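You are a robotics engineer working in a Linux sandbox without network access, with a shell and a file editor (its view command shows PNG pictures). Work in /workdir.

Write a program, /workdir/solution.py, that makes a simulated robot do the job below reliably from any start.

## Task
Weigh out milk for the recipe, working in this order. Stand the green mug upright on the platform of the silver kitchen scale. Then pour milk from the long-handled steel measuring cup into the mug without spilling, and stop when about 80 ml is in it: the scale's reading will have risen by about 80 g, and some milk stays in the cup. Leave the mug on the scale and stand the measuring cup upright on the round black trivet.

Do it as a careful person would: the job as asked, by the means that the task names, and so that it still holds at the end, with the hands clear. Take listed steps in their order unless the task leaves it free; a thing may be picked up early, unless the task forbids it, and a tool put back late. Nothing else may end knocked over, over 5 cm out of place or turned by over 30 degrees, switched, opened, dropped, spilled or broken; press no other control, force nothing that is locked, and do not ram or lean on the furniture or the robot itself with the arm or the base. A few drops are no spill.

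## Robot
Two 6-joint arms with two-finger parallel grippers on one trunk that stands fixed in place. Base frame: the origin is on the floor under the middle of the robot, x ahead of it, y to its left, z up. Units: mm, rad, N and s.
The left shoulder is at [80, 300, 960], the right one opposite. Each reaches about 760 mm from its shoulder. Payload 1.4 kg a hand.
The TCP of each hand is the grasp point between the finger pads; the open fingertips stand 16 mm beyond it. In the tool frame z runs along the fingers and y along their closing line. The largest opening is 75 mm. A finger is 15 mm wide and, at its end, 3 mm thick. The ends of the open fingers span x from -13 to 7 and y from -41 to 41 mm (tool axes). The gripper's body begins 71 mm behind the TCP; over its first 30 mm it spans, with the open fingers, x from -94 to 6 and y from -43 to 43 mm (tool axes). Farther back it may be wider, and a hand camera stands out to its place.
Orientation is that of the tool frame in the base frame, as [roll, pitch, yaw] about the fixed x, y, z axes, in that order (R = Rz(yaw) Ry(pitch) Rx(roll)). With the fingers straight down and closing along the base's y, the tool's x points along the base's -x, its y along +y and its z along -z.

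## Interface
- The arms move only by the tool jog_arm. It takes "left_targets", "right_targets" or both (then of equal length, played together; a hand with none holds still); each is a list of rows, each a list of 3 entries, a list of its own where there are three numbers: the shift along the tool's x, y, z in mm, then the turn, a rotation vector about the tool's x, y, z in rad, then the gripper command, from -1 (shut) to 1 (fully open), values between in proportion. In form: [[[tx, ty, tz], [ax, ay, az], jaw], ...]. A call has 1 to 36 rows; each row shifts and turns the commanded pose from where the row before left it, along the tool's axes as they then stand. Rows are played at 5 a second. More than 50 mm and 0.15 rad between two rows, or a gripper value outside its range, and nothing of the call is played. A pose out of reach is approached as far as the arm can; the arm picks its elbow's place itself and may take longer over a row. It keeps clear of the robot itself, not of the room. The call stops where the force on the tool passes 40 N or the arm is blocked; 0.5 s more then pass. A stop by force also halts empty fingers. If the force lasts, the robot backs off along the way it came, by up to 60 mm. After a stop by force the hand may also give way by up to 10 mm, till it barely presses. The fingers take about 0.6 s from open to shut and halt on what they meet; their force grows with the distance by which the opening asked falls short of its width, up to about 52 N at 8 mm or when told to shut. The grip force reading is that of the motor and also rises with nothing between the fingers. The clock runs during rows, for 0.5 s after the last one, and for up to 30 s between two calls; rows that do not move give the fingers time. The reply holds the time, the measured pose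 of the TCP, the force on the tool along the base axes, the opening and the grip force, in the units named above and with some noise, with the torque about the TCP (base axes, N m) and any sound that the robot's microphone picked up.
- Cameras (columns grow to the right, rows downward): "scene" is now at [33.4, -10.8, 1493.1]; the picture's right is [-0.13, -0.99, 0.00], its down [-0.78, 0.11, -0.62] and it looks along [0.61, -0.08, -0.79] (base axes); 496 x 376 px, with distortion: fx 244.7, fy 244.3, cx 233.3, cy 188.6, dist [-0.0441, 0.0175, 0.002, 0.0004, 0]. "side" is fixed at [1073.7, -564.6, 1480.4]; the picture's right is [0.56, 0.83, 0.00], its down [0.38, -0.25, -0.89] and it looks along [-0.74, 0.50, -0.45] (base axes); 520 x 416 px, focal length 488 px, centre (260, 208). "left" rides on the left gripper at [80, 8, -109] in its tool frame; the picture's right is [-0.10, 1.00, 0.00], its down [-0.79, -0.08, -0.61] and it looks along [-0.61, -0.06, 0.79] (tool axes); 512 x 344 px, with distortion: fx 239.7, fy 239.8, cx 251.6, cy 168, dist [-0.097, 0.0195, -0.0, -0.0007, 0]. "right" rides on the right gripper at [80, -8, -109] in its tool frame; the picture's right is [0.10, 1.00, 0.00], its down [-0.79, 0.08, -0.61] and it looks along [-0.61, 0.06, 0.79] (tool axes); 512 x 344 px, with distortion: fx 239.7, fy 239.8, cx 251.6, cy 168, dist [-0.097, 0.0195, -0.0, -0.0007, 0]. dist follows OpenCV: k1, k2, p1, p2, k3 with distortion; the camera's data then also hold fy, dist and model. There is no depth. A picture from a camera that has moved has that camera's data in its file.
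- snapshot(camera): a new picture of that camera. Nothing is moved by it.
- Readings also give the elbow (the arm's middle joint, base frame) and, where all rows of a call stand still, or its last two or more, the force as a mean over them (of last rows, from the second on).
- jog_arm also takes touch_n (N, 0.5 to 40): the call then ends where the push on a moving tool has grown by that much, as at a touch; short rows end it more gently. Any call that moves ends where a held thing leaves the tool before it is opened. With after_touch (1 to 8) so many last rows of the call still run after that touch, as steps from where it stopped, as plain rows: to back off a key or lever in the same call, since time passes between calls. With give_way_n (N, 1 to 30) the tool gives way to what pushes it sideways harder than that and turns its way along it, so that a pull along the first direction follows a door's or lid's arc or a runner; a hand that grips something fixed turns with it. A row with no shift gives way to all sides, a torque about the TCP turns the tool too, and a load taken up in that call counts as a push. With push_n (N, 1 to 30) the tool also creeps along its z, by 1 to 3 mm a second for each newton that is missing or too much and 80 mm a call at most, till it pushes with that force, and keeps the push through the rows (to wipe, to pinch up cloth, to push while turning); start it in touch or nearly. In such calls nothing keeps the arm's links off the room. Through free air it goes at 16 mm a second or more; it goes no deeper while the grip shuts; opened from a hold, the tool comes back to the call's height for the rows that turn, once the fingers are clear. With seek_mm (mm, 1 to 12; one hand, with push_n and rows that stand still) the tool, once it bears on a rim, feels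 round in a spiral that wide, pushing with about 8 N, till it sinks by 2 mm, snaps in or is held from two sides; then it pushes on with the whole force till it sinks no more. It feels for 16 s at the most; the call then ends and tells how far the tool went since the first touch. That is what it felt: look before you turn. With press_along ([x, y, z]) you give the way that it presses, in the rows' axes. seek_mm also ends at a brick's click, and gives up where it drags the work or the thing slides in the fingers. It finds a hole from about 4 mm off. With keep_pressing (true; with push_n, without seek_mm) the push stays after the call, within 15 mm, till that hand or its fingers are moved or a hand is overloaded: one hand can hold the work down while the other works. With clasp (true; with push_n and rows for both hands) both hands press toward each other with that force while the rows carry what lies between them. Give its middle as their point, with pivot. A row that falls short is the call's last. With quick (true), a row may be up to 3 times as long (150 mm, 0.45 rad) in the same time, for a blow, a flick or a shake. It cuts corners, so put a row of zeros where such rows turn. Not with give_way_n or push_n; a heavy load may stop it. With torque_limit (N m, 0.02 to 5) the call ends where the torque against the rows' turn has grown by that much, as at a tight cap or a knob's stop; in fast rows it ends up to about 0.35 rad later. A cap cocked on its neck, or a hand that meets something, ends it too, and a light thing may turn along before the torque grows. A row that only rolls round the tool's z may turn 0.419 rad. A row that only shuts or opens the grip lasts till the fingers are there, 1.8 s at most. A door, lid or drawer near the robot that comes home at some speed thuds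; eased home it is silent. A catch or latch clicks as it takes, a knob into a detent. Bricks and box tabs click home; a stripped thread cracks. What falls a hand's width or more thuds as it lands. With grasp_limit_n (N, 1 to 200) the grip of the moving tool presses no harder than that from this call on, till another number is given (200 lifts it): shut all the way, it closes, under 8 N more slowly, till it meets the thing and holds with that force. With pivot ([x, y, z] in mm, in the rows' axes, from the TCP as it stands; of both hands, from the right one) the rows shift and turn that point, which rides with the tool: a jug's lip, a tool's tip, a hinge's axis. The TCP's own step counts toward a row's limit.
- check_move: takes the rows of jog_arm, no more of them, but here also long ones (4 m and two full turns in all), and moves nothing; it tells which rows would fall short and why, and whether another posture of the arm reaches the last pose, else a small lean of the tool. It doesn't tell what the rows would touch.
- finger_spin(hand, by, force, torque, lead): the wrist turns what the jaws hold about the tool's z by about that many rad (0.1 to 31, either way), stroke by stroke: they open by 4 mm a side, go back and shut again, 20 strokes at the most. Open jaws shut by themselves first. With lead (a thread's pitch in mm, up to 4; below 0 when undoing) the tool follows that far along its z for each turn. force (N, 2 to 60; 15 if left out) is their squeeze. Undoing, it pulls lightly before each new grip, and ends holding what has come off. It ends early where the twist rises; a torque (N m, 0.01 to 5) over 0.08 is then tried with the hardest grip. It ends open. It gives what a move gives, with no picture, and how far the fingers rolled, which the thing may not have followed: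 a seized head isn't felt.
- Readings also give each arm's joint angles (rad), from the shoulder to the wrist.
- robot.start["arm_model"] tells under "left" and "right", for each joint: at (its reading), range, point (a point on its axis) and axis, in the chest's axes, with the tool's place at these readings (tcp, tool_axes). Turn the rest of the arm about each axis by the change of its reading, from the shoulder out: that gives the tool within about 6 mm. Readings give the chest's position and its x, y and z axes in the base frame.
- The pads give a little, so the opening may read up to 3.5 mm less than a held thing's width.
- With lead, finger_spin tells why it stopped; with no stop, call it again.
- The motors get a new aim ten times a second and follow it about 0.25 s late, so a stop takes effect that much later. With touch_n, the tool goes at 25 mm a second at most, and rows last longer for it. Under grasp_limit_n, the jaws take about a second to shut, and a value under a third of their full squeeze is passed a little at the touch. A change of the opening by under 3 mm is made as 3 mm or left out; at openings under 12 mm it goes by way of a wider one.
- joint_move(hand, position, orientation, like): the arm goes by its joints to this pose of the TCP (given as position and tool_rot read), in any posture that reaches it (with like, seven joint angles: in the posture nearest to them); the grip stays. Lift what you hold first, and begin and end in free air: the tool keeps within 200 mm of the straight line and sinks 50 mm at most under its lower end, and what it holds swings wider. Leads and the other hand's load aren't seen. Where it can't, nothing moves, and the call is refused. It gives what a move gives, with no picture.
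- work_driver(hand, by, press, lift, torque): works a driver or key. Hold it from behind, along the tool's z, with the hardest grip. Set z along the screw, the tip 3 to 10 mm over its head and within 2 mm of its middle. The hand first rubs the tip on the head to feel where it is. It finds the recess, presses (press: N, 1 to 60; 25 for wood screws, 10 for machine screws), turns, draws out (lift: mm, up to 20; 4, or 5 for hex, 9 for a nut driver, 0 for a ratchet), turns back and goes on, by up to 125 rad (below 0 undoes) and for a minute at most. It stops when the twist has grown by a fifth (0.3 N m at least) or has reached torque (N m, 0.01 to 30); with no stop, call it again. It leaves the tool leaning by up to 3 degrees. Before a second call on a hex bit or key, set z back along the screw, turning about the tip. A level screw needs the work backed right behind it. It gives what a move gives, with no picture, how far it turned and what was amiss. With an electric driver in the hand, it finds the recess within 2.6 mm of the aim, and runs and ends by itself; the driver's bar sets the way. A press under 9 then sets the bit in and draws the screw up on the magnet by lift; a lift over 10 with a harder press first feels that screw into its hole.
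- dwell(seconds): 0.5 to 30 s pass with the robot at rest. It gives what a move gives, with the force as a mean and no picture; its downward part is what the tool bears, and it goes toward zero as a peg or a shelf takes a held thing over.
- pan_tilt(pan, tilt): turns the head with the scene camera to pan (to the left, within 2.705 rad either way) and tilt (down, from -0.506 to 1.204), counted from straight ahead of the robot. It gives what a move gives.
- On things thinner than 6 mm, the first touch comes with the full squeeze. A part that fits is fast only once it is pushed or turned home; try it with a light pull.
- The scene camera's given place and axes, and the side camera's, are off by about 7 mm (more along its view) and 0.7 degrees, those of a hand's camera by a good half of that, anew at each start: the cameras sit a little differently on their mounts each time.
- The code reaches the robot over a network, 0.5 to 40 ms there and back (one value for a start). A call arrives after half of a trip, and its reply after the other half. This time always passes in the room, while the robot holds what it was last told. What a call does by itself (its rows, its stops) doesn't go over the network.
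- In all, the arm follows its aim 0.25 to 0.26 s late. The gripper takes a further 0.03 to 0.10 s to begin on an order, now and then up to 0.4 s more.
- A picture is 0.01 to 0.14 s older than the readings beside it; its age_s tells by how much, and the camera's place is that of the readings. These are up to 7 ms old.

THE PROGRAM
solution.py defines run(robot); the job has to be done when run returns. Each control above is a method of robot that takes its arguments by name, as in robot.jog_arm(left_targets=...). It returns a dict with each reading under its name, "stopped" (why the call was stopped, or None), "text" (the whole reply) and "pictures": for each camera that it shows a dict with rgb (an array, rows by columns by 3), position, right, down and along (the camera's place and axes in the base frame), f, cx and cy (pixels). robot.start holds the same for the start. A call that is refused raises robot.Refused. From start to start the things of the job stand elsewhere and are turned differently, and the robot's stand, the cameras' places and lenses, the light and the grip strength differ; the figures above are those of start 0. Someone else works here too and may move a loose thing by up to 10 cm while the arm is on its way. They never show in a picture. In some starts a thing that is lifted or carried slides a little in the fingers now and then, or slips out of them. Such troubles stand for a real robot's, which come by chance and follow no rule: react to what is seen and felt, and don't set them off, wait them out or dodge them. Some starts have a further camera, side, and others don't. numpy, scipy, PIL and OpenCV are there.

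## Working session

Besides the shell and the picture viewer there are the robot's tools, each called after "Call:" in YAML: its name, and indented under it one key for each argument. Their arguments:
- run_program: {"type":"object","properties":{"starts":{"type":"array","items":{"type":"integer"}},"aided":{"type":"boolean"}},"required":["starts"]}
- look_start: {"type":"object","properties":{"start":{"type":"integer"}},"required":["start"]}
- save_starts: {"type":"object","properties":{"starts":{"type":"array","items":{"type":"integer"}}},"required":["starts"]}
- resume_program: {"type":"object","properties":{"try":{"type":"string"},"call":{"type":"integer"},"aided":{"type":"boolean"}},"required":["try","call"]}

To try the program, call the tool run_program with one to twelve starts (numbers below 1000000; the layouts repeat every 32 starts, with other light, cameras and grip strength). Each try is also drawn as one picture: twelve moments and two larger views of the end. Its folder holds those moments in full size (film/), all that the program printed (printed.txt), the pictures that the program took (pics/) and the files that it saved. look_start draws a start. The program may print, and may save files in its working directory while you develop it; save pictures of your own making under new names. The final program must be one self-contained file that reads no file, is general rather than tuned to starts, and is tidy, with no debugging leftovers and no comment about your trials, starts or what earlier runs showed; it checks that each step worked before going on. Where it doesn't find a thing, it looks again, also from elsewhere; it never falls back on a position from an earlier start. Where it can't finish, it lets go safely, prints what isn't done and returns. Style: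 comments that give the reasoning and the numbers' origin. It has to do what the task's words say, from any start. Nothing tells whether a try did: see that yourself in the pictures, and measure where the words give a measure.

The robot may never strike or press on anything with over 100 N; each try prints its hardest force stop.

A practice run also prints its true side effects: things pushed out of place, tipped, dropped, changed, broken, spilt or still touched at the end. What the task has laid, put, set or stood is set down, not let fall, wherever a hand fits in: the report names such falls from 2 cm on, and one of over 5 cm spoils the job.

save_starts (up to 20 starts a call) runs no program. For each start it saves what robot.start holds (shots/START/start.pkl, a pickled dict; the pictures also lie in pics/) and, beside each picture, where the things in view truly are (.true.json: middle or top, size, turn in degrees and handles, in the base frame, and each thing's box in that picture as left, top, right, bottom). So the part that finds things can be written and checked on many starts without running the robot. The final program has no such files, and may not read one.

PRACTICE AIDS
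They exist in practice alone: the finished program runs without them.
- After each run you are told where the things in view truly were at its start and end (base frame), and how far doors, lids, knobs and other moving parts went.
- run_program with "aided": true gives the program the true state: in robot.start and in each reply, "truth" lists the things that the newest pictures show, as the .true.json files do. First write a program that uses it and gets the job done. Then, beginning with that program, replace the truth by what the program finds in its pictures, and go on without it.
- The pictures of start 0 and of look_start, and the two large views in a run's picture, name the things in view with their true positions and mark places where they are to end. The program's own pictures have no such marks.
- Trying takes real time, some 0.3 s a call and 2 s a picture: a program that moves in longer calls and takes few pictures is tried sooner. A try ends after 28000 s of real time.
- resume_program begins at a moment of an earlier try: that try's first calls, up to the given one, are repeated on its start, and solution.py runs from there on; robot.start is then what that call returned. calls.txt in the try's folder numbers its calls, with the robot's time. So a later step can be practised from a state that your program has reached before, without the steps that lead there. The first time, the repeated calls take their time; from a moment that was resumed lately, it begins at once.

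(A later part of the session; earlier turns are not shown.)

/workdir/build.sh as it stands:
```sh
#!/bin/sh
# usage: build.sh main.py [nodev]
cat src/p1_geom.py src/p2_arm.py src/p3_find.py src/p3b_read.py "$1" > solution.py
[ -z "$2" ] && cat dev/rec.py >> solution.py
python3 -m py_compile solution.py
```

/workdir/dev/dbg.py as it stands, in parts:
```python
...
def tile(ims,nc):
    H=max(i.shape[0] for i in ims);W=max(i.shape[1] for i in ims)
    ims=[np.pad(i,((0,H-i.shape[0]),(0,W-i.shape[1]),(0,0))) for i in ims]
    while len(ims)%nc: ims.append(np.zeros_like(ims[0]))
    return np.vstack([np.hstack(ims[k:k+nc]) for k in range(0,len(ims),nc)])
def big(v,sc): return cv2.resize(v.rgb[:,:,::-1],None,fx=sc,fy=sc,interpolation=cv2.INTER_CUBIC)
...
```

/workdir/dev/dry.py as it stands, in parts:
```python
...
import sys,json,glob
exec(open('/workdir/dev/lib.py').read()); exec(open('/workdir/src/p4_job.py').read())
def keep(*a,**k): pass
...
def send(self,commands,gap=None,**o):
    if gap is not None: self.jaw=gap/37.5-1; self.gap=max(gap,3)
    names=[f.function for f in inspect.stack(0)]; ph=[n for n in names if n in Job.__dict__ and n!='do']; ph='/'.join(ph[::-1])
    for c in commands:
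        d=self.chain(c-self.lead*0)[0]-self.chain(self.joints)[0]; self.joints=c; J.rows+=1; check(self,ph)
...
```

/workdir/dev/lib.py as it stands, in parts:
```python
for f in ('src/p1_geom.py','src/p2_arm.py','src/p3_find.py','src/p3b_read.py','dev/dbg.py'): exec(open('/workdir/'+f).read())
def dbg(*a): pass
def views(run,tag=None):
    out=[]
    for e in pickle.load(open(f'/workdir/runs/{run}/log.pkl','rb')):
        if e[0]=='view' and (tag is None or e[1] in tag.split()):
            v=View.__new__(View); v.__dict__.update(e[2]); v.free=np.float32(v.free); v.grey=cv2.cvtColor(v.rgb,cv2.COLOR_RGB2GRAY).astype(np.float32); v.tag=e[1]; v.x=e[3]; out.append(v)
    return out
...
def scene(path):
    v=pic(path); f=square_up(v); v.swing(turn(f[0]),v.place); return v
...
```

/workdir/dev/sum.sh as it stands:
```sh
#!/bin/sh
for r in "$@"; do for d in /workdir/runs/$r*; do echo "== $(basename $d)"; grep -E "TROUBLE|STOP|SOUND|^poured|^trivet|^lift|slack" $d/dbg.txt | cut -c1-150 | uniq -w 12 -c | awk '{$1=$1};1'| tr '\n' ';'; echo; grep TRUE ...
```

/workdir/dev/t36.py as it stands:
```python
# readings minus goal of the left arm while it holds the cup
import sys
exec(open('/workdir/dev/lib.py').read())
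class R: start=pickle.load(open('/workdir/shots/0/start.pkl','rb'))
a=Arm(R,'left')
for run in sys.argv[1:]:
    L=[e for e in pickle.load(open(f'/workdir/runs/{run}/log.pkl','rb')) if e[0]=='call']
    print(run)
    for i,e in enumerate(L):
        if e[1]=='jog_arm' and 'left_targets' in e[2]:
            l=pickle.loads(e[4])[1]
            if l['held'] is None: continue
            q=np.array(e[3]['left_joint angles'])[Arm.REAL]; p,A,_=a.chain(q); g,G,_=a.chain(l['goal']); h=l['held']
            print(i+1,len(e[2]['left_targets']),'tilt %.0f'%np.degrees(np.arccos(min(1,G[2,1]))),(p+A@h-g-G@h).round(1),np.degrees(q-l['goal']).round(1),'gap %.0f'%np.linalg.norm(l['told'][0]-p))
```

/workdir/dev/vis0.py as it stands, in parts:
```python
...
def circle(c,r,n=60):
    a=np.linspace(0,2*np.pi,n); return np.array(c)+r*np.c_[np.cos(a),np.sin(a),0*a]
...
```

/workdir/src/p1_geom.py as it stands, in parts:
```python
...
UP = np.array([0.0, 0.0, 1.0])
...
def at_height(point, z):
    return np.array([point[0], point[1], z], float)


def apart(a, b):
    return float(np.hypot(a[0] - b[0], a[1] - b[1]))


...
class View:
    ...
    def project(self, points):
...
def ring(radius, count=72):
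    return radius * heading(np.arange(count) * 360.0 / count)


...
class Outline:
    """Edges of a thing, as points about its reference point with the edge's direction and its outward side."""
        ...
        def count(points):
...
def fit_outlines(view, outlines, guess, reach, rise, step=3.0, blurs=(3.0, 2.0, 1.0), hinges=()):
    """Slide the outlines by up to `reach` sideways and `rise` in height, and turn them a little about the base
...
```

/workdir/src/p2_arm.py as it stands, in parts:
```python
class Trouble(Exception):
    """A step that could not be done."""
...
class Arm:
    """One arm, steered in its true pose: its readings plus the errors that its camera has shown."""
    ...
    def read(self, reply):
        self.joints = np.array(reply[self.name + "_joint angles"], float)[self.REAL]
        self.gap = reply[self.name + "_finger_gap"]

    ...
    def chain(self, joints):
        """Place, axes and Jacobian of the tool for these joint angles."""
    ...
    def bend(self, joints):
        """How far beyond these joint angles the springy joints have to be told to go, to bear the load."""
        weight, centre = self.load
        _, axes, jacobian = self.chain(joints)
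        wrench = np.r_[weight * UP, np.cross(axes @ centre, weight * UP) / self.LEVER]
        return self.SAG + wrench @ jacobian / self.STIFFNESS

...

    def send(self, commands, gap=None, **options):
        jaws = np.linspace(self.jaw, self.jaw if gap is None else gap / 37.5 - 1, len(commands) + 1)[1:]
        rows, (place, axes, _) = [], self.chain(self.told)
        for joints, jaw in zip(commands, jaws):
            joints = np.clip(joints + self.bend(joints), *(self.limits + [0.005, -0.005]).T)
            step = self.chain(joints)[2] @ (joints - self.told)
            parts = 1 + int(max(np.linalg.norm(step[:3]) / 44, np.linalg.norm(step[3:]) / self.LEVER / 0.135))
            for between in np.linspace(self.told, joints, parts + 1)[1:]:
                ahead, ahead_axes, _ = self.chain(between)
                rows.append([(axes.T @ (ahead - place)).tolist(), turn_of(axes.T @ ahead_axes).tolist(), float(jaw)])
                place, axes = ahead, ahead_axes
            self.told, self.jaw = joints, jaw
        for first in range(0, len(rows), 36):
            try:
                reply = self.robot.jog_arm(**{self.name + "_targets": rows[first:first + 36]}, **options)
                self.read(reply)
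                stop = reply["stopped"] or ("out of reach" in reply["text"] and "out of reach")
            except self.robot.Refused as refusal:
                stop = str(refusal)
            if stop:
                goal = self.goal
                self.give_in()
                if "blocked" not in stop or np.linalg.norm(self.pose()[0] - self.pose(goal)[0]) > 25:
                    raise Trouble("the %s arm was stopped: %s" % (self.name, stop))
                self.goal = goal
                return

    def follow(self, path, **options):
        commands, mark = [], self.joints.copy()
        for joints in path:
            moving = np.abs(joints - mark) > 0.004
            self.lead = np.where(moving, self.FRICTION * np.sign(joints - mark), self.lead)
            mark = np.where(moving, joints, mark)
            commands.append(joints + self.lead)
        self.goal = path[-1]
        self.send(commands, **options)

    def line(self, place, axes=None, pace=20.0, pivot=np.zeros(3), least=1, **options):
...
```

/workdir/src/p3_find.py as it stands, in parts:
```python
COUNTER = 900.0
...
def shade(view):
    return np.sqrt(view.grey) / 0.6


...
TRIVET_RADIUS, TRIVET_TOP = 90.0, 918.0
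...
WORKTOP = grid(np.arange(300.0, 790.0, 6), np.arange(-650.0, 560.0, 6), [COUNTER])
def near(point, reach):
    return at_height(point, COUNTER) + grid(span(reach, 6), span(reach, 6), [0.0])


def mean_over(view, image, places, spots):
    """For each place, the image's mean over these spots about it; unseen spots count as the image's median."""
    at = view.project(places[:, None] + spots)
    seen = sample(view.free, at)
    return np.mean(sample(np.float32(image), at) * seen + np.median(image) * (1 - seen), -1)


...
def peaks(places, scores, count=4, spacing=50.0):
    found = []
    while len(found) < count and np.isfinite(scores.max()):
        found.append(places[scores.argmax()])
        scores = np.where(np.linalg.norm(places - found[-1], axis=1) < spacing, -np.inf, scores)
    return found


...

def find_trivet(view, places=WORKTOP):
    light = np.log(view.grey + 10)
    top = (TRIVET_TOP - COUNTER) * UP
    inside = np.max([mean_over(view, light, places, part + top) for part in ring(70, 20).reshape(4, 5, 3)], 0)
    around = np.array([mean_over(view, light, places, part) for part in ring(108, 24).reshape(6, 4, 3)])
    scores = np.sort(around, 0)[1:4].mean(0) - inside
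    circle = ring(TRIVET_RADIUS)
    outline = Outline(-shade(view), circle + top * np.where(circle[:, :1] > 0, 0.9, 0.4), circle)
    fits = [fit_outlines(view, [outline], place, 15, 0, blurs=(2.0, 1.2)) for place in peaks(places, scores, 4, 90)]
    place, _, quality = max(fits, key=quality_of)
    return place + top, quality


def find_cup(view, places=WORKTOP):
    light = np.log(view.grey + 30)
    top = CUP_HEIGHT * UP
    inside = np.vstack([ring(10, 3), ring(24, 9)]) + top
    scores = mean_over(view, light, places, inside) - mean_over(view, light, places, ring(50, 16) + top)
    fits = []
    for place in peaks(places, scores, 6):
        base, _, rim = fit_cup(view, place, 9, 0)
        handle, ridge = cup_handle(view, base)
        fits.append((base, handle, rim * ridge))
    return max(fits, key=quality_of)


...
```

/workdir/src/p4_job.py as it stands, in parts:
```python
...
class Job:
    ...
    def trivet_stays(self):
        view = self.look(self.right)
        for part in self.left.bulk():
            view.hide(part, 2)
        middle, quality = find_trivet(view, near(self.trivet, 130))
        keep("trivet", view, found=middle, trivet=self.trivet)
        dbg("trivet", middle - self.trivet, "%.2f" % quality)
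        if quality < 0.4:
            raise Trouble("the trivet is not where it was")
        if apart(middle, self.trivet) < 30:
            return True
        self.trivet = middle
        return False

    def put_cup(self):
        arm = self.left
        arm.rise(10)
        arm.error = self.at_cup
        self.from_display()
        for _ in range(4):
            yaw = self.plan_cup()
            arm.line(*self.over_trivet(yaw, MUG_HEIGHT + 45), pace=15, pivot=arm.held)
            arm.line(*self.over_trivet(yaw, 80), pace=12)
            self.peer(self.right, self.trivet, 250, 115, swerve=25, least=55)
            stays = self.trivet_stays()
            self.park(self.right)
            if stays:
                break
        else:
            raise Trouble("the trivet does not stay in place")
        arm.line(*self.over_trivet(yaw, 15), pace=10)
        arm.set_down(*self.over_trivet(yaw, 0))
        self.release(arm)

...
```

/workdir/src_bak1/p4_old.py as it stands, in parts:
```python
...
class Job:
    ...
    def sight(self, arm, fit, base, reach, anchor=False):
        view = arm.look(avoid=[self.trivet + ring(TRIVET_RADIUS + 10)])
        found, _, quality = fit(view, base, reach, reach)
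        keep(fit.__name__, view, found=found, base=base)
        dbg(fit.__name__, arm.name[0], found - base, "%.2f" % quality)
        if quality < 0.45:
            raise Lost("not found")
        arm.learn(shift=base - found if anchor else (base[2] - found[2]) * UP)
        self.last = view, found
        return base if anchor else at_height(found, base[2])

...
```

Call:
run_program:
  starts: [10,30,7,3,14,16]
  aided: true

```text
start 10: the program ran to its end; ended at 262 s after 136 calls; force stops 0; side effects: none; picture: runs/021_start10/film.png
truly, at the start (base frame, mm): mug middle [550.0, -336.0, 947.0], turned 9.0 degrees; kitchen scale pan top [638.0, -100.0, 918.0], turned -90.0 degrees; measuring cup middle [709.0, 23.0, 926.0], turned -90.0 degrees; trivet top [470.0, 192.0, 918.0], turned -46.0 degrees; trivet middle [470.0, 192.0, 909.0], turned -46.0 degrees; kitchen scale tare button middle [534.0, -155.0, 919.0], slid to -0.0 (shut 0.0, open 2.0); top right drawer unit drawer middle [609.0, -250.0, 781.0], slid to 0.0 (shut 0.0, open 475.0); kitchen scale middle [620.0, -100.0, 909.0], turned -90.0 degrees; second right drawer unit drawer middle [609.0, -250.0, 637.0], slid to 0.0 (shut 0.0, open 475.0); right base cupboard door middle [409.0, 151.0, 511.0], turned to 0.0 degrees (shut 0.0, open 108.0)
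truly, at the end (base frame, mm): mug middle [645.0, -114.0, 965.0], turned 1.0 degrees; kitchen scale pan top [638.0, -100.0, 918.0], turned -90.0 degrees; measuring cup middle [502.0, 175.0, 944.0], turned -51.0 degrees; trivet top [470.0, 192.0, 918.0], turned -46.0 degrees; trivet middle [470.0, 192.0, 909.0], turned -46.0 degrees; kitchen scale tare button middle [534.0, -155.0, 919.0], slid to -0.0 (shut 0.0, open 2.0)
truly, parts that move: kitchen scale tare button slides from 0 (shut) to 2 (open) mm: -0 at the start, -0 to -0 on the way, -0 at the end; top right drawer unit drawer slides from 0 (shut) to 475 (open) mm: 0 at the start, 0 to 0 on the way, 0 at the end; second right drawer unit drawer slides from 0 (shut) to 475 (open) mm: 0 at the start, 0 to 0 on the way, 0 at the end; right base cupboard door turns from 0 (shut) to 108 (open) degrees: 0 at the start, 0 to 0 on the way, 0 at the end
The scale's reading rose by 79 g; 80 g were asked.

start 30: the program ran to its end; ended at 376 s after 200 calls; force stops 0; side effects: none; picture: runs/021_start30/film.png
truly, at the start (base frame, mm): mug middle [562.0, -93.0, 947.0], turned 42.0 degrees; kitchen scale pan top [588.0, 150.0, 918.0], turned -90.0 degrees; measuring cup middle [659.0, 273.0, 926.0], turned -90.0 degrees; trivet top [444.0, 355.0, 918.0], turned 97.0 degrees; trivet middle [444.0, 355.0, 909.0], turned 97.0 degrees; top right drawer unit drawer middle [559.0, 0.0, 781.0], slid to 0.0 (shut 0.0, open 475.0); kitchen scale tare button middle [484.0, 95.0, 919.0], slid to -0.0 (shut 0.0, open 2.0); second right drawer unit drawer middle [559.0, 0.0, 637.0], slid to 0.0 (shut 0.0, open 475.0)
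truly, at the end (base frame, mm): mug middle [606.0, 139.0, 965.0], turned 0.0 degrees; kitchen scale pan top [588.0, 150.0, 918.0], turned -90.0 degrees; measuring cup middle [466.0, 316.0, 944.0], turned -26.0 degrees; trivet top [444.0, 355.0, 918.0], turned 97.0 degrees; trivet middle [444.0, 355.0, 909.0], turned 97.0 degrees; kitchen scale tare button middle [484.0, 95.0, 919.0], slid to -0.0 (shut 0.0, open 2.0)
truly, parts that move: top right drawer unit drawer slides from 0 (shut) to 475 (open) mm: 0 at the start, 0 to 0 on the way, 0 at the end; kitchen scale tare button slides from 0 (shut) to 2 (open) mm: -0 at the start, -0 to -0 on the way, -0 at the end; second right drawer unit drawer slides from 0 (shut) to 475 (open) mm: 0 at the start, 0 to 0 on the way, 0 at the end
Starting over: the left arm was stopped: stopped in row 6 (left hand): the held thing left the tool; the commanded pose is now the measured one.
The scale's reading rose by 80 g; 80 g were asked.

start 7: the program ran to its end; ended at 280 s after 145 calls; force stops 0; side effects: none; picture: runs/021_start7/film.png
truly, at the start (base frame, mm): mug middle [565.0, -266.0, 947.0], turned 16.0 degrees; kitchen scale pan top [588.0, -50.0, 918.0], turned -90.0 degrees; measuring cup middle [659.0, 73.0, 926.0], turned -90.0 degrees; trivet top [436.0, 242.0, 918.0], turned 163.0 degrees; trivet middle [436.0, 242.0, 909.0], turned 163.0 degrees; crumb tub middle [722.0, 375.0, 926.0], turned -73.0 degrees
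truly, at the end (base frame, mm): mug middle [593.0, -67.0, 965.0], turned -15.0 degrees; kitchen scale pan top [588.0, -50.0, 918.0], turned -90.0 degrees; measuring cup middle [472.0, 224.0, 944.0], turned -41.0 degrees; trivet top [436.0, 242.0, 918.0], turned 163.0 degrees; trivet middle [436.0, 242.0, 909.0], turned 163.0 degrees; kitchen scale tare button middle [484.0, -105.0, 919.0], slid to -0.0 (shut 0.0, open 2.0)
truly, parts that move: kitchen scale tare button slides from 0 (shut) to 2 (open) mm: -0 at the start, -0 to -0 on the way, -0 at the end; top right drawer unit drawer slides from 0 (shut) to 475 (open) mm: 0 at the start, 0 to 0 on the way, 0 at the end; second right drawer unit drawer slides from 0 (shut) to 475 (open) mm: 0 at the start, 0 to 0 on the way, 0 at the end
Starting over: the mug is not where it was.
The scale's reading rose by 79 g; 80 g were asked.

start 3: the program ran to its end; ended at 358 s after 187 calls; force stops 0; side effects: none; picture: runs/021_start3/film.png
truly, at the start (base frame, mm): mug middle [595.0, -231.0, 947.0], turned 131.0 degrees; kitchen scale pan top [638.0, -50.0, 918.0], turned -90.0 degrees; measuring cup middle [709.0, 73.0, 926.0], turned -90.0 degrees; trivet top [525.0, 183.0, 918.0], turned -85.0 degrees; trivet middle [525.0, 183.0, 909.0], turned -85.0 degrees; kitchen scale tare button middle [534.0, -105.0, 919.0], slid to -0.0 (shut 0.0, open 2.0); top right drawer unit drawer middle [609.0, -200.0, 781.0], slid to 0.0 (shut 0.0, open 475.0); right base cupboard door middle [409.0, 201.0, 511.0], turned to 0.0 degrees (shut 0.0, open 108.0); kitchen scale middle [620.0, -50.0, 909.0], turned -90.0 degrees; second right drawer unit drawer middle [609.0, -200.0, 637.0],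 slid to 0.0 (shut 0.0, open 475.0)
truly, at the end (base frame, mm): mug middle [621.0, -56.0, 965.0], turned 147.0 degrees; kitchen scale pan top [638.0, -50.0, 918.0], turned -90.0 degrees; measuring cup middle [551.0, 146.0, 944.0], turned -69.0 degrees; trivet top [525.0, 183.0, 918.0], turned -85.0 degrees; trivet middle [525.0, 183.0, 909.0], turned -85.0 degrees
truly, parts that move: kitchen scale tare button slides from 0 (shut) to 2 (open) mm: -0 at the start, -0 to -0 on the way, -0 at the end; top right drawer unit drawer slides from 0 (shut) to 475 (open) mm: 0 at the start, 0 to 0 on the way, 0 at the end; right base cupboard door turns from 0 (shut) to 108 (open) degrees: 0 at the start, 0 to 0 on the way, 0 at the end; second right drawer unit drawer slides from 0 (shut) to 475 (open) mm: 0 at the start, 0 to 0 on the way, 0 at the end
Starting over: the trivet is not where it was.
The scale's reading rose by 81 g; 80 g were asked.

start 14: the program ran to its end; ended at 445 s after 223 calls; force stops 0; side effects: none; picture: runs/021_start14/film.png
truly, at the start (base frame, mm): mug middle [466.0, -226.0, 947.0], turned 79.0 degrees; kitchen scale pan top [638.0, -50.0, 918.0], turned -90.0 degrees; measuring cup middle [709.0, 73.0, 926.0], turned -90.0 degrees; trivet top [496.0, 227.0, 918.0], turned 175.0 degrees; trivet middle [496.0, 227.0, 909.0], turned 175.0 degrees; kitchen scale tare button middle [534.0, -105.0, 919.0], slid to -0.0 (shut 0.0, open 2.0); top right drawer unit drawer middle [609.0, -200.0, 781.0], slid to 0.0 (shut 0.0, open 475.0); kitchen scale middle [620.0, -50.0, 909.0], turned -90.0 degrees; second right drawer unit drawer middle [609.0, -200.0, 637.0], slid to 0.0 (shut 0.0, open 475.0);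 right base cupboard door middle [409.0, 201.0, 511.0], turned to 0.0 degrees (shut 0.0, open 108.0)
truly, at the end (base frame, mm): mug middle [624.0, -54.0, 965.0], turned 129.0 degrees; kitchen scale pan top [638.0, -50.0, 918.0], turned -90.0 degrees; measuring cup middle [505.0, 198.0, 944.0], turned -72.0 degrees; trivet top [496.0, 227.0, 918.0], turned 175.0 degrees; trivet middle [496.0, 227.0, 909.0], turned 175.0 degrees
truly, parts that move: kitchen scale tare button slides from 0 (shut) to 2 (open) mm: -0 at the start, -0 to -0 on the way, -0 at the end; top right drawer unit drawer slides from 0 (shut) to 475 (open) mm: 0 at the start, 0 to 0 on the way, 0 at the end; second right drawer unit drawer slides from 0 (shut) to 475 (open) mm: 0 at the start, 0 to 0 on the way, 0 at the end; right base cupboard door turns from 0 (shut) to 108 (open) degrees: 0 at the start, 0 to 0 on the way, 0 at the end
Starting over: the mug is not where it was.
Starting over: the trivet is not where it was.
The scale's reading rose by 82 g; 80 g were asked.

start 16: the program ran to its end; ended at 265 s after 141 calls; force stops 0; side effects: none; picture: runs/021_start16/film.png
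truly, at the start (base frame, mm): mug middle [536.0, -238.0, 947.0], turned 176.0 degrees; kitchen scale pan top [588.0, 50.0, 918.0], turned -90.0 degrees; measuring cup middle [659.0, 173.0, 926.0], turned -90.0 degrees; trivet top [443.0, 321.0, 918.0], turned 24.0 degrees; trivet middle [443.0, 321.0, 909.0], turned 24.0 degrees; top right drawer unit drawer middle [559.0, -100.0, 781.0], slid to 0.0 (shut 0.0, open 475.0); kitchen scale tare button middle [484.0, -5.0, 919.0], slid to -0.0 (shut 0.0, open 2.0); second right drawer unit drawer middle [559.0, -100.0, 637.0], slid to 0.0 (shut 0.0, open 475.0)
truly, at the end (base frame, mm): mug middle [567.0, 34.0, 965.0], turned -159.0 degrees; kitchen scale pan top [588.0, 50.0, 918.0], turned -90.0 degrees; measuring cup middle [469.0, 307.0, 944.0], turned -31.0 degrees; trivet top [443.0, 321.0, 918.0], turned 24.0 degrees; trivet middle [443.0, 321.0, 909.0], turned 24.0 degrees
truly, parts that move: top right drawer unit drawer slides from 0 (shut) to 475 (open) mm: 0 at the start, 0 to 0 on the way, 0 at the end; kitchen scale tare button slides from 0 (shut) to 2 (open) mm: -0 at the start, -0 to -0 on the way, -0 at the end; second right drawer unit drawer slides from 0 (shut) to 475 (open) mm: 0 at the start, 0 to 0 on the way, 0 at the end
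The scale's reading rose by 79 g; 80 g were asked.
```

```bash
cd /workdir; dev/sum.sh 021; cat > dev/t34.py <<'E'
import sys
exec(open('/workdir/dev/lib.py').read())
ims=[]
for run in sys.argv[1:]:
    for v in views(run,'trivet')[:1]:
        im=big(v,1.2); m=cv2.resize(v.free,im.shape[1::-1])<.5; im[m]=im[m]//2+np.uint8([0,0,50])
        for key,col in (('found',(0,255,255)),('trivet',(0,255,0))):
            for p in v.project(v.x[key]+ring(90)): cv2.circle(im,tuple(np.int32(p*1.2)),1,col,-1)
        ims.append(im)
cv2.imwrite('/tmp/a.png',tile(ims,3))
E
python3 dev/t34.py $(ls runs | grep 021)
```

```text
== 021_start10
1 lift 2.2 [ 1.5 -2.9 0.6];1 STOP 81 stopped in row 5 (left hand): the arm was blocked; the commanded pose is now the measured one;1 STOP 83 stopped in row 6 (left hand): the arm was blocked; the commanded pose is now the measured one;1 STOP 85 stopped in row 5 (left hand): the arm was blocked; the commanded pose is now the measured one;1 STOP 91 stopped in row 5 (left hand): the arm was blocked; the commanded pose is now the measured one;1 STOP 111 stopped in row 14 (left hand): the arm was blocked; the commanded pose is now the measured one;1 poured 79;1 STOP 115 stopped in row 11 (left hand): the arm was blocked; the commanded pose is now the measured one;1 trivet [ 1.3 -3.8 0. ] 0.50;
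  mid 3.1 7.1 lat -2.2 0.8 h 17.2 36.3 tilt 52
== 021_start14
1 TROUBLE the mug is not where it was 14;1 lift 2.3 [-0.3 -1.8 1.8];1 poured 82;1 trivet [-4.2 33. 0. ] 0.44;1 trivet [87.4 72.1 0. ] 0.33;1 TROUBLE the trivet is not where it was 158;1 lift 2.0 [-0.7 -0.6 15.9];1 trivet [-6.8 5.1 0. ] 0.48;
  mid 3.3 5.6 lat -0.5 1.7 h 12.3 19.4 tilt 61
== 021_start16
1 lift 2.1 [0.8 0.6 6. ];1 poured 79;1 trivet [18.3 -0.6 0. ] 0.49;
  mid 1.8 5.5 lat 0.8 2.7 h 12.6 16.5 tilt 56
== 021_start3
1 lift 2.2 [1.7 0. 1.6];1 poured 81;1 trivet [-0.2 9.8 0. ] 0.38;1 TROUBLE the trivet is not where it was 127;1 lift 2.0 [ 3.3 1.5 11.2];1 trivet [-5.5 -1. 0. ] 0.43;
  mid 3.9 6. lat 0.3 2.5 h 14.1 18.5 tilt 51
== 021_start30
1 STOP 53 stopped in row 6 (left hand): the held thing left the tool; the commanded pose is now the measured one;1 TROUBLE the left arm was stopped: stopped in row 6 (left hand): the held thing left the tool; the commanded pose is now the measured one 53;2 slack left [-0. 0. 0. 0. 0. -0.];1 lift 2.0 [1.4 1.4 3.9];1 poured 80;1 trivet [ 3.4 -37.7 0. ] 0.41;1 trivet [-0.2 -2.1 0. ] 0.41;
  mid 4.8 8.7 lat -3.6 -0.7 h 12.5 17. tilt 53
== 021_start7
1 TROUBLE the mug is not where it was 12;1 lift 2.2 [ 0.3 -1.8 1.7];1 poured 79;1 trivet [ -1.9 -13.8 0. ] 0.49;
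  mid 2.8 6.1 lat -1.1 0.9 h 14.4 19.3 tilt 51
```

View /tmp/a.png

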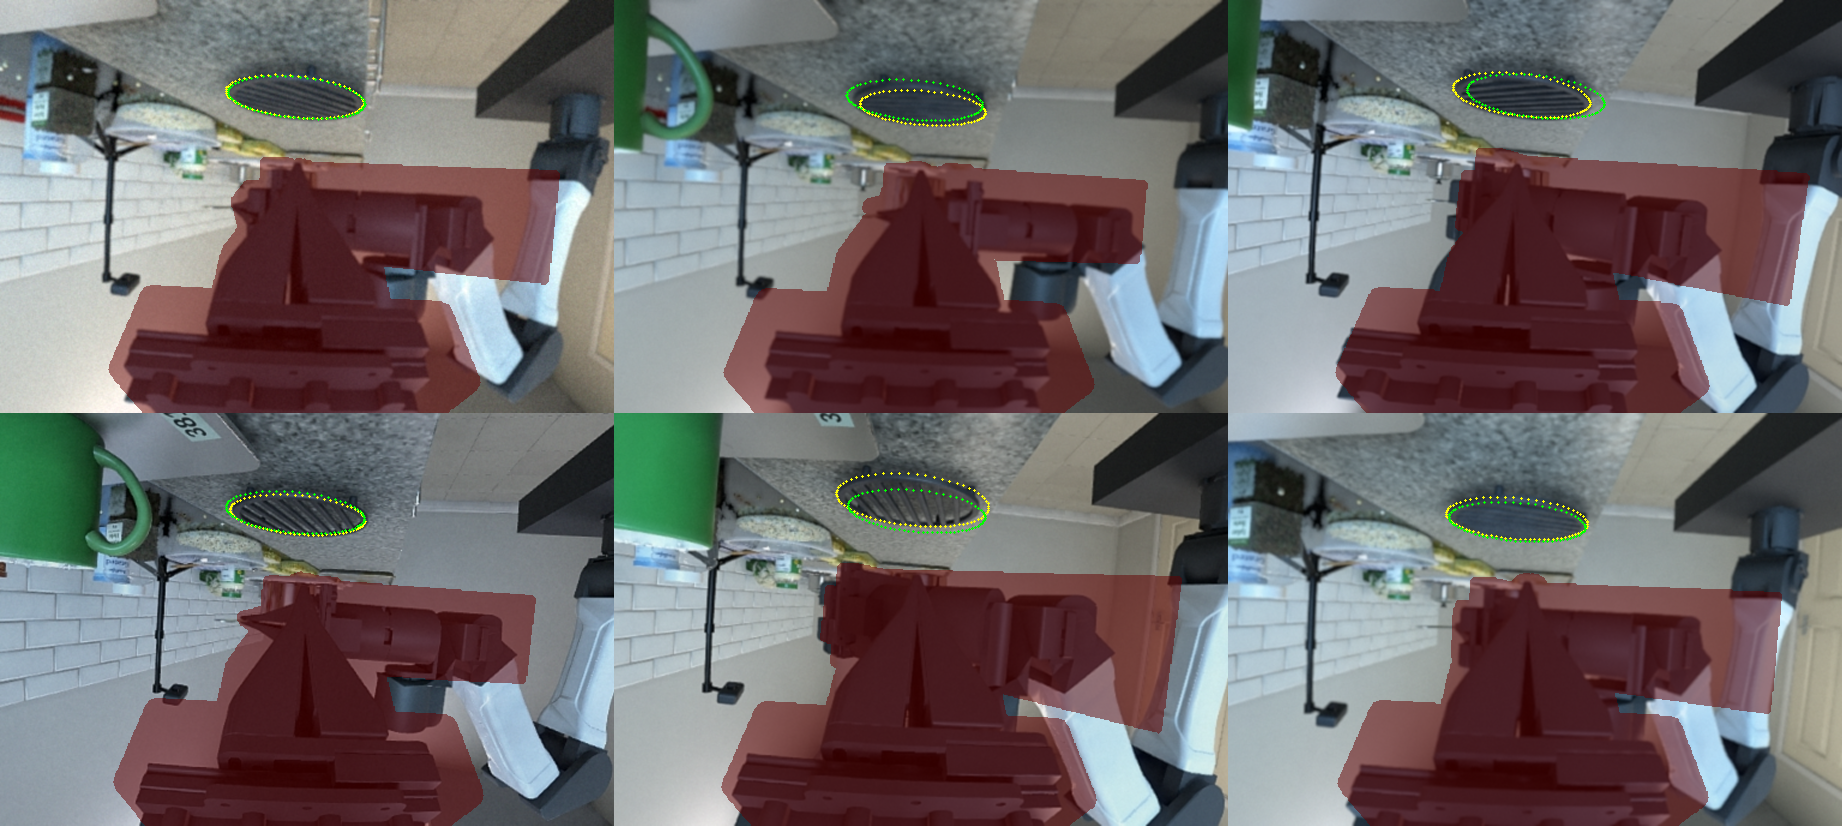

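```bash
cd /workdir && cat > dev/t39.py <<'E'
import sys
exec(open('/workdir/dev/lib.py').read())
def fit_trivet(view, base, reach, rise, low=5., high=17., R=90.):
    circle = ring(R)
    far = circle @ (base - view.place) > 0
    levels = np.where(far, high, low)[:, None] * UP
    outline = Outline(-shade(view), circle + levels, circle)
    return fit_outlines(view, [outline], base, reach, rise, blurs=(2.0, 1.2))
for low,high,R in ((7,16,90),(3,17,90),(9,18,90),(0,17,89),(6,17,88)):
    print(low,high,R)
    for run in sys.argv[1:]:
        vs=views(run,'trivet'); t=vs[0].x['trivet']-18*UP; T=[x for x in json.load(open(glob.glob('/workdir/shots/%s/pics/*scene.true.json'%run.split('start')[1])[0])) if x['name']=='trivet'][0]; T=at_height(T.get('top',T.get('centre')),900)
        print(' ',run[4:],*['%s %.2f'%((f[0]-t).round(),f[2]) for f in [fit_trivet(v,t,36,15,low,high,R) for v in vs]], '| scene',*['%s %.2f'%((f[0]-T).round(),f[2]) for f in [fit_trivet(v,t,15,0,low,high,R) for v in views(run,'scene')[:1]]])
E
python3 dev/t39.py $(ls runs | grep 021); python3 dev/t36.py 021_start10 | cut -c1-110
```

```text
7 16 90
021_start10
58 26 tilt 7 [ 2.1 -2.7  1. ] [ 0.2  0.7 -0.6 -0.8  0.1 -0.6] gap 1313
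59 33 tilt 7 [ 0.4  1.2 12.5] [-0.1 -0.4 -0.8 -0.3  0.1 -0.1] gap 1295
61 14 tilt 11 [-1.1 -0.6 10.5] [ 0.1 -0.4 -0.6 -0.1 -0.1 -0.5] gap 1309
63 8 tilt 11 [ 2.5 -1.3  2. ] [-0.1  0.6 -1.   0.2 -0.1 -0.5] gap 1277
64 1 tilt 11 [ 0.7 -0.6 -0.3] [ 0.1  0.3 -0.2 -0.   0.2 -0.3] gap 1274
79 3 tilt 11 [1.6 0.4 1.7] [-0.1  0.2 -0.3 -0.1  0.  -0.3] gap 1271
81 5 tilt 13 [ -0.5  -0.3 -13.9] [ 0.   0.4 -0.1  2.1  0.1  0.5] gap 1264
83 6 tilt 16 [-1.6 -1.1 -3.6] [ 0.2  0.1  0.7 -0.5 -0.  -0.3] gap 1280
85 5 tilt 18 [1.3 0.3 4.2] [-0.1  0.  -0.5  0.  -0.1 -0.1] gap 1290
87 5 tilt 21 [ 0.6  0.1 20.3] [ 0.1 -0.4 -0.3 -2.7  0.  -1.5] gap 1303
89 5 tilt 24 [ 2.   2.8 27.2] [-0.2 -0.9 -0.6 -2.5 -0.1 -1.1] gap 1305
91 5 tilt 26 [-0.5  0.7 11.6] [ 0.  -0.7 -0.3 -0.1 -0.  -0.2] gap 1294
93 5 tilt 29 [ 0.7 -0.8 22.3] [ 0.1 -0.4 -0.7 -2.7 -0.1 -0.9] gap 1306
95 5 tilt 32 [ 0.4 -0.9 20.6] [ 0.2 -0.4 -0.5 -2.5 -0.1 -1.1] gap 1308
97 5 tilt 35 [ 0.7 -0.  20.9] [ 0.1 -0.5 -0.4 -2.7  0.  -0.9] gap 1313
99 5 tilt 38 [ 0.9  1.3 21.5] [-0.  -0.7 -0.1 -2.9  0.  -0.9] gap 1317
101 5 tilt 41 [ 0.6  1.8 25.5] [-0.1 -0.9 -0.5 -2.6 -0.2 -0.6] gap 1323
103 5 tilt 44 [-0.4  0.5 26. ] [ 0.1 -0.9 -0.3 -3.2  0.1 -0.6] gap 1326
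105 5 tilt 47 [ 2.2  1.6 24.2] [-0.1 -0.5 -0.8 -2.8 -0.1 -0.6] gap 1328
107 4 tilt 49 [ 0.2  0.7 25.8] [ 0.1 -0.8 -0.6 -2.9  0.1 -0.7] gap 1331
109 3 tilt 51 [ 1.2  0.7 24.9] [-0.1 -0.6 -1.  -2.6  0.  -0.3] gap 1333
111 14 tilt 41 [ 0.5 -0.2  5.7] [-0.   0.   0.2 -2.  -0.  -0. ] gap 1323
114 34 tilt 11 [ 1.1 -0.9 10.4] [-0.   0.1 -0.5 -1.4 -0.3 -0.5] gap 1282
115 11 tilt 8 [ 0.3 -1.6 -0.3] [ 0.1  0.4  0.1 -1.2 -0.1  0. ] gap 1276
116 2 tilt 9 [ 0.2 -0.6  0.8] [ 0.1  0.2  0.2 -1.1  0.2 -0.1] gap 1285
119 36 tilt 5 [  8.3 -18.2   2.9] [ 1.3  1.6 -0.6 -3.6 -2.9 -1.2] gap 1245
120 6 tilt 5 [ 0.6 -1.1  2.7] [ 0.1  0.3  0.6 -4.1  0.  -0.7] gap 1247
121 8 tilt 5 [ 1.7 -1.1  4.2] [ 0.   0.3 -0.2 -2.5  0.  -0.6] gap 1194
125 11 tilt 5 [ 4.  -2.   2.6] [-0.1  1.1 -1.  -2.5  0.1 -0.6] gap 1135
126 5 tilt 5 [ 3.1 -2.1  2.9] [ 0.   0.9 -0.8 -2.6  0.1 -0.6] gap 1124
127 3 tilt 5 [ 2.2 -0.5  1.4] [-0.1  0.9 -0.5 -2.4  0.1 -0.6] gap 1116
128 1 tilt 5 [ 0.7 -0.5 -2.2] [ 0.1  1.4 -0.3 -2.5  0.4 -0.6] gap 1115Traceback (most recent call last):
  File "/workdir/dev/t39.py", line 12, in <module>
    vs=views(run,'trivet'); t=vs[0].x['trivet']-18*UP; T=[x for x in json.load(open(glob.glob('/workdir/shots/%s/pics/*scene.true.json'%run.split('start')[1])[0])) if x['name']=='trivet'][0]; T=at_height(T.get('top',T.get('centre')),900)
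                                                                                                                                                                       ~^^^^^^^^
TypeError: string indices must be integers, not 'str'
```

```bash
cd /workdir && sed -i "s#json.load(open(glob.glob('/workdir/shots/%s/pics/\*scene.true.json'%run.split('start')\[1\])\[0\]))#json.load(open(glob.glob('/workdir/shots/%s/pics/*scene.true.json'%run.split('start')[1])[0]))['things']#" dev/t39.py && python3 dev/t39.py $(ls runs | grep 021) | cut -c1-170; cat > dev/t36.py <<'E'
import sys
exec(open('/workdir/dev/lib.py').read())
class R: start=pickle.load(open('/workdir/shots/0/start.pkl','rb'))
for run in sys.argv[1:]:
    L=[e for e in pickle.load(open(f'/workdir/runs/{run}/log.pkl','rb')) if e[0]=='call']
    print(run)
    for i,e in enumerate(L):
        if e[1]=='jog_arm' and 'left_targets' in e[2]:
            l=pickle.loads(e[4])[1]; a=Arm(R,'left'); a.__dict__.update(l)
            if l['held'] is None or len(e[2]['left_targets'])==36: continue
            q=np.array(e[3]['left_joint angles'])[Arm.REAL]; p,A,_=a.chain(q); g,G,_=a.chain(l['goal']); h=l['held']; t,T,_=a.chain(l['told'])
            if i<92: print(i+1,len(e[2]['left_targets']),'tilt %.0f'%np.degrees(np.arccos(min(1,G[2,1]))),(p-g).round(),'gap',(t-p).round(),np.degrees(l['told']-q).round(1),'dt %.1f'%(e[3]['clock']-max(x[3].get('clock',0) for x in L[:i])),e[3]['left_ft_force'],'STOP' if e[3]['stopped'] else '')
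E
python3 dev/t36.py 021_start10 021_start3 | cut -c1-140
```

```text
7 16 90
  start10 [3. 3. 4.] 0.71 | scene [8. 2. 0.] 0.84
  start14 [-4. 11.  7.] 0.69 [35. 45. 21.] 0.60 [-7. 12.  3.] 0.70 | scene [-1. -5.  0.] 0.82
  start16 [18.  7.  5.] 0.71 | scene [-4.  1.  0.] 0.84
  start3 [-9. -6.  5.] 0.63 [-9. -7.  3.] 0.65 | scene [  1. -13.   0.] 0.77
  start30 [ 12. -27.  -3.] 0.64 [ 12. -29.  -3.] 0.66 | scene [-4.  7.  0.] 0.76
  start7 [-0. -2.  1.] 0.71 | scene [-6. -1.  0.] 0.83
3 17 90
  start10 [ 0. -3.  2.] 0.70 | scene [9. 2. 0.] 0.83
  start14 [-3. 13.  5.] 0.65 [26.  5. 27.] 0.63 [-6. 17.  0.] 0.65 | scene [ 1. -5.  0.] 0.82
  start16 [18.  1.  3.] 0.68 | scene [-3.  2.  0.] 0.83
  start3 [-6.  6.  3.] 0.68 [-5.  7. -0.] 0.71 | scene [  2. -13.   0.] 0.76
  start30 [ 13. -19.  -5.] 0.69 [ 12. -17.  -6.] 0.71 | scene [-3.  8.  0.] 0.76
  start7 [ -1. -12.   1.] 0.68 | scene [-5. -1.  0.] 0.82
9 18 90
  start10 [3. 3. 2.] 0.71 | scene [6. 1. 0.] 0.84
  start14 [-4. 11.  5.] 0.69 [23. -1. 26.] 0.60 [-7. 12.  1.] 0.70 | scene [-2. -6.  0.] 0.82
  start16 [18.  6.  3.] 0.71 | scene [-6. -0.  0.] 0.84
  start3 [-9. -6.  3.] 0.63 [-9. -8.  1.] 0.65 | scene [ -0. -14.   0.] 0.77
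  start30 [ 12. -26.  -5.] 0.64 [ 12. -28.  -5.] 0.66 | scene [-5.  6.  0.] 0.76
  start7 [-0. -2. -1.] 0.71 | scene [-7. -2.  0.] 0.83
0 17 89
  start10 [-0. -2.  3.] 0.70 | scene [10.  3.  0.] 0.83
  start14 [-4.  7.  6.] 0.66 [26.  4. 27.] 0.63 [-6. 11.  1.] 0.67 | scene [ 1. -4.  0.] 0.82
  start16 [18.  3.  4.] 0.69 | scene [-2.  2.  0.] 0.83
  start3 [-3. 12.  2.] 0.68 [-4. 12. -0.] 0.72 | scene [  3. -12.   0.] 0.77
  start30 [ 11. -22.  -3.] 0.71 [14. -9. -7.] 0.73 | scene [-2.  9.  0.] 0.75
  start7 [-1. -9.  1.] 0.69 | scene [-5.  0.  0.] 0.82
6 17 88
  start10 [ -3. -19.   6.] 0.68 | scene [6. 1. 0.] 0.84
  start14 [-5.  7.  8.] 0.67 [35. 48. 20.] 0.59 [-8.  8.  4.] 0.67 | scene [-2. -5.  0.] 0.82
  start16 [ 16. -14.   6.] 0.65 | scene [-6.  1.  0.] 0.83
  start3 [-11.  -9.   6.] 0.66 [-10. -10.   4.] 0.68 | scene [  1. -12.   0.] 0.79
  start30 [ 11. -32.  -2.] 0.67 [ 12. -30.  -3.] 0.69 | scene [-5.  7.  0.] 0.73
  start7 [ -3. -26.   4.] 0.65 | scene [-8. -2.  0.] 0.82
021_start10
58 26 tilt 7 [ 1. -3.  1.] gap [-8.  5. 31.] [-0.  -2.3 -0.1 -1.4  0.  -1.2] dt 5.8 [4.6, -2.2, -2.1] 
59 33 tilt 7 [-0.  2. 13.] gap [-5.  0. 22.] [ 0.2 -0.4 -0.9 -2.2 -0.4 -1.2] dt 7.2 [-5.0, 6.8, -3.6] 
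61 14 tilt 11 [-3.  0. 10.] gap [-2.  6. 27.] [-0.3 -0.4 -1.  -3.2 -0.2 -0.6] dt 3.4 [-2.8, 2.9, -3.1] 
63 8 tilt 11 [ 2. -1.  2.] gap [-8.  8. 38.] [-0.1 -2.3  0.3 -3.5 -0.2 -0.7] dt 2.6 [5.5, -7.6, -1.2] 
64 1 tilt 11 [ 1. -1. -1.] gap [-7.  9. 39.] [-0.2 -2.3  0.2 -3.4 -0.1 -0.5] dt 0.8 [4.3, -5.2, -1.1] 
79 3 tilt 11 [1. 0. 1.] gap [-6.  7. 38.] [-0.1 -1.8 -0.4 -3.2  0.  -0.8] dt 1.9 [5.6, -5.2, -1.7] 
81 5 tilt 13 [  2.  -2. -14.] gap [-8.  9. 60.] [-0.2 -2.1 -1.5 -5.4 -0.3 -1.5] dt 2.3 [-0.1, -0.8, -0.5] STOP
83 6 tilt 16 [-2. -1. -4.] gap [-4.  9. 47.] [-0.3 -1.7 -2.3 -2.  -0.  -0.8] dt 2.6 [-0.4, 0.0, -0.9] STOP
85 5 tilt 18 [1. 1. 4.] gap [-4.  5. 32.] [-0.1 -0.8 -1.1 -3.4  0.1 -0.9] dt 2.3 [-0.8, 0.1, -1.1] STOP
87 5 tilt 21 [-4.  2. 19.] gap [ 0.  4. 17.] [-0.3 -0.3 -1.3 -0.6 -0.   0.5] dt 1.8 [-3.6, 2.8, -3.2] 
89 5 tilt 24 [-3.  5. 26.] gap [-0.  0.  2.] [ 0.   0.1 -0.1 -0.8  0.1  0.3] dt 1.8 [-2.1, 1.2, -0.4] 
91 5 tilt 26 [-2.  2. 11.] gap [-1.  4. 17.] [-0.2 -0.1 -0.3 -3.2  0.1 -0.5] dt 2.3 [-1.1, 0.5, 0.2] STOP
021_start3
60 26 tilt 3 [2. 0. 2.] gap [-6.  3. 31.] [ 0.  -1.9 -0.3 -1.7  0.2 -1.2] dt 5.8 [8.2, -3.0, -1.5] 
61 32 tilt 3 [-1.  2. 11.] gap [-3. -2. 23.] [ 0.3 -0.1 -1.5 -2.1  0.  -1.1] dt 6.9 [-5.6, 5.1, -3.2] 
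63 15 tilt 11 [-1.  1.  9.] gap [-2.  2. 28.] [-0.1 -0.3 -1.4 -3.1 -0.1 -0.6] dt 3.7 [-4.8, 2.3, -2.9] 
65 6 tilt 11 [-1. -0.  8.] gap [-1.  4. 20.] [-0.2 -0.4 -0.2 -3.3 -0.2 -0.7] dt 2.3 [1.7, -1.8, 0.0] 
66 1 tilt 11 [0. 2. 6.] gap [-2.  2. 18.] [ 0.  -0.4 -0.1 -2.9 -0.1 -0.7] dt 0.8 [0.5, -0.2, 0.3] 
67 1 tilt 11 [-1. -0.  3.] gap [-2.  2. 16.] [-0.  -0.4 -0.2 -2.2  0.1 -1.1] dt 0.7 [1.2, -1.3, 0.0] 
68 1 tilt 11 [-2. -1.  2.] gap [-1.  2. 15.] [-0.1 -0.3 -0.2 -2.3  0.  -1. ] dt 0.7 [3.4, -3.3, 0.1] 
69 1 tilt 11 [-0.  0. -1.] gap [-1.  2. 17.] [-0.  -0.4 -0.4 -2.2  0.2 -1.1] dt 0.7 [-0.7, 0.0, 0.1] 
84 3 tilt 11 [0. 0. 5.] gap [-3.  0. 20.] [ 0.2 -0.3 -0.2 -3.3  0.1 -1. ] dt 2.0 [0.2, -0.1, -0.6] 
86 5 tilt 14 [0. 1. 9.] gap [-2.  3. 27.] [-0.1 -0.3 -1.  -3.4  0.2 -0.4] dt 1.7 [1.1, -1.4, -1.8] 
88 5 tilt 17 [-1.  1.  8.] gap [-2.  3. 21.] [-0.2 -0.4 -0.4 -3.1 -0.5 -0.5] dt 1.8 [1.8, -1.9, -0.5] 
90 5 tilt 20 [-2.  1.  7.] gap [-1.  3. 21.] [-0.1 -0.3 -0.6 -2.9  0.1 -0.9] dt 1.8 [-1.5, 0.0, -1.6] 
92 5 tilt 23 [-2.  0.  9.] gap [-0.  4. 27.] [-0.3 -0.2 -1.4 -3.1  0.1 -0.3] dt 1.8 [-5.3, 3.4, -2.9] 
```

```bash
cd /workdir && cat > dev/ed.py <<'E'
def sub(f,a,b):
    s=open(f).read(); assert s.count(a)==1,(f,a,s.count(a)); open(f,'w').write(s.replace(a,b))
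def cut(f,a,z,b):
    s=open(f).read(); i=s.index(a); j=s.index(z,i) if z else len(s); open(f,'w').write(s[:i]+b+s[j:])
G,A,F,R,J=('/workdir/src/'+n+'.py' for n in ('p1_geom','p2_arm','p3_find','p3b_read','p4_job'))
E
python3 - <<'E'
exec(open('/workdir/dev/ed.py').read())
sub(A,'''    def send(self, commands, gap=None, **options):
''','''    def send(self, commands, gap=None, **options):
        if np.linalg.norm(self.chain(self.goal)[2][:3] @ (commands[-1] + self.bend(self.goal) - self.goal)) > 32:
            commands = commands + [commands[-1], self.goal]
''')
sub(A,'''                self.goal = goal
                return
''','''                self.goal = goal
                self.told[3:] += 0.85 * self.bend(goal)[3:]
                return
''')
sub(A,'''        self.goal = path[-1]
        self.send(commands, **options)
''','''        for first in range(0, len(path), 33):
            self.goal = path[first:first + 33][-1]
            self.send(commands[first:first + 33], **options)
''')
cut(F,'def find_trivet(','def find_cup(','''def fit_trivet(view, base, reach, rise):
    circle = ring(TRIVET_RADIUS)
    levels = np.where(circle @ (base - view.place) > 0, 17.0, 4.0)[:, None] * UP
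    return fit_outlines(view, [Outline(-shade(view), circle + levels, circle)], base, reach, rise, blurs=(2.0, 1.2))


def find_trivet(view, places=WORKTOP, rise=0):
    light = np.log(view.grey + 10)
    top = (TRIVET_TOP - COUNTER) * UP
    inside = np.max([mean_over(view, light, places, part + top) for part in ring(70, 20).reshape(4, 5, 3)], 0)
    around = np.array([mean_over(view, light, places, part) for part in ring(108, 24).reshape(6, 4, 3)])
    scores = np.sort(around, 0)[1:4].mean(0) - inside
    fits = [fit_trivet(view, place, 15 + rise, rise) for place in peaks(places, scores, 4, 90)]
    place, _, quality = max(fits, key=quality_of)
    return at_height(place, TRIVET_TOP), quality


''')
sub(J,'find_trivet(view, near(self.trivet, 130))','find_trivet(view, near(self.trivet, 130), rise=15)')
sub(J,'if quality < 0.4:\n            raise Trouble("the trivet','if quality < 0.45:\n            raise Trouble("the trivet')
sub(J,'if apart(middle, self.trivet) < 30:','if apart(middle, self.trivet) < 35:')
sub(J,'250, 115, swerve=25, least=55','250, 150, swerve=25, least=50')
E
cat > dev/t40.py <<'E'
exec(open('/workdir/dev/lib.py').read())
for run in sorted(glob.glob('/workdir/runs/021*')):
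    run=run.split('/')[-1]
    for v in views(run,'trivet'):
        m,q=find_trivet(v,near(v.x['trivet'],130),15); print(run,(m-v.x['trivet']).round(),'%.2f'%q,end='; ')
print()
out=[]
for f in glob.glob('/workdir/shots/*/pics/*scene.true.json'):
    T=[x for x in json.load(open(f))['things'] if x['name']=='trivet']
    if T: m,q=find_trivet(scene(f.replace('.true.json','.png'))); out.append((q,apart(m,T[0].get('top',T[0].get('centre'))),int(f.split('/')[3])))
print(len(out),np.round(sorted(out)[:6],2),np.round(sorted(out,key=lambda o:-o[1])[:4],2))
E
python3 dev/t40.py; ./build.sh src/p4_job.py; MOVE=100 ERR=1 python3 dev/dry.py 3 10 14 16 19 30 30 30 1 24 | cut -c1-170
```

```text
021_start10 [ 0. -7.  0.] 0.69; 021_start14 [-2. 19.  0.] 0.65; 021_start14 [ 29. -29.   0.] 0.62; 021_start14 [-5. 18.  0.] 0.66; 021_start16 [17. -2.  0.] 0.68; 021_start3 [-7.  3.  0.] 0.68; 021_start3 [-5.  5.  0.] 0.70; 021_start30 [ 12. -22.   0.] 0.69; 021_start30 [ 9. 16.  0.] 0.71; 021_start7 [ -1. -14.   0.] 0.67; 
32 [[ 0.57  3.6  22.  ]
 [ 0.61 10.63 29.  ]
 [ 0.64 15.02  7.  ]
 [ 0.65 10.35 15.  ]
 [ 0.67  4.95  1.  ]
 [ 0.7   7.84 10.  ]] [[ 0.76 16.05  3.  ]
 [ 0.64 15.02  7.  ]
 [ 0.75 14.04 28.  ]
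 [ 0.82 13.81 21.  ]]
3 [638 -50] [525 183] 194 plan right handle 130 take -4 put 23 final 157 43 55 55
10 [ 638 -100] [470 192] 196 plan right handle 10 take 19 put 18 final 9 49 52 57
14 [638 -50] [496 227] 200 plan right handle 80 take -44 put 23 final 147 40 55 61
16 [588  50] [443 321] 205 plan right handle 175 take -4 put 33 final -147 34 58 58
19 [638 -50] [498 184] 199 plan right handle 100 take -39 put 23 final 161 34 55 60
30 [588 150] [444 355] 238 plan right handle 40 take 11 put 31 final 60 34 40 40 | plan left handle 40 take -4 put -47 final -3 52 49 58
30 [588 150] [444 355] 237 plan right handle 40 take 17 put 31 final 55 34 40 40 | plan left handle 40 take -4 put -47 final -3 52 49 58
30 [588 150] [444 355] 238 plan right handle 40 take 15 put 31 final 56 34 40 40 | plan left handle 40 take -4 put -47 final -3 52 49 58
1 [588   0] [449 315] 205 plan right handle 15 take 47 put 29 final -3 34 52 56
24 [ 638 -100] [524 162] 192 plan right handle -165 take -8 put 18 final -139 34 52 52
('clear_hands/withdraw', 'l floor') (-32, 10)
('clear_hands/withdraw', 'l mug') (13, 30)
('clear_hands/withdraw', 'r floor') (-29, 3)
('clear_hands/withdraw', 'r mug') (-47, 19)
('move_mug', 'r mug') (-28, 30)
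('move_mug/release/release', 'r mug') (-39, 30)
('take_cup', 'l floor') (-3, 24)
('take_cup', 'l mug') (13, 3)
('take_cup', 'l cup') (4, 3)
('pour/tip', 'cup-mug') (11, 24)
('pour/tip', 'l arm-arm') (28, 16)
('pour/tip', 'l mug') (16, 3)
('pour/trickle/tip', 'cup-mug') (4, 3)
('pour/trickle/tip', 'l mug') (3, 3)
('put_cup', 'l floor') (1, 3)
('put_cup/release/release', 'l floor') (1, 3)
('put_cup/release/release', 'l cup') (10, 24)
('move_mug', 'l mug') (-24, 30)
('move_mug/release/release', 'l mug') (-29, 30)
```

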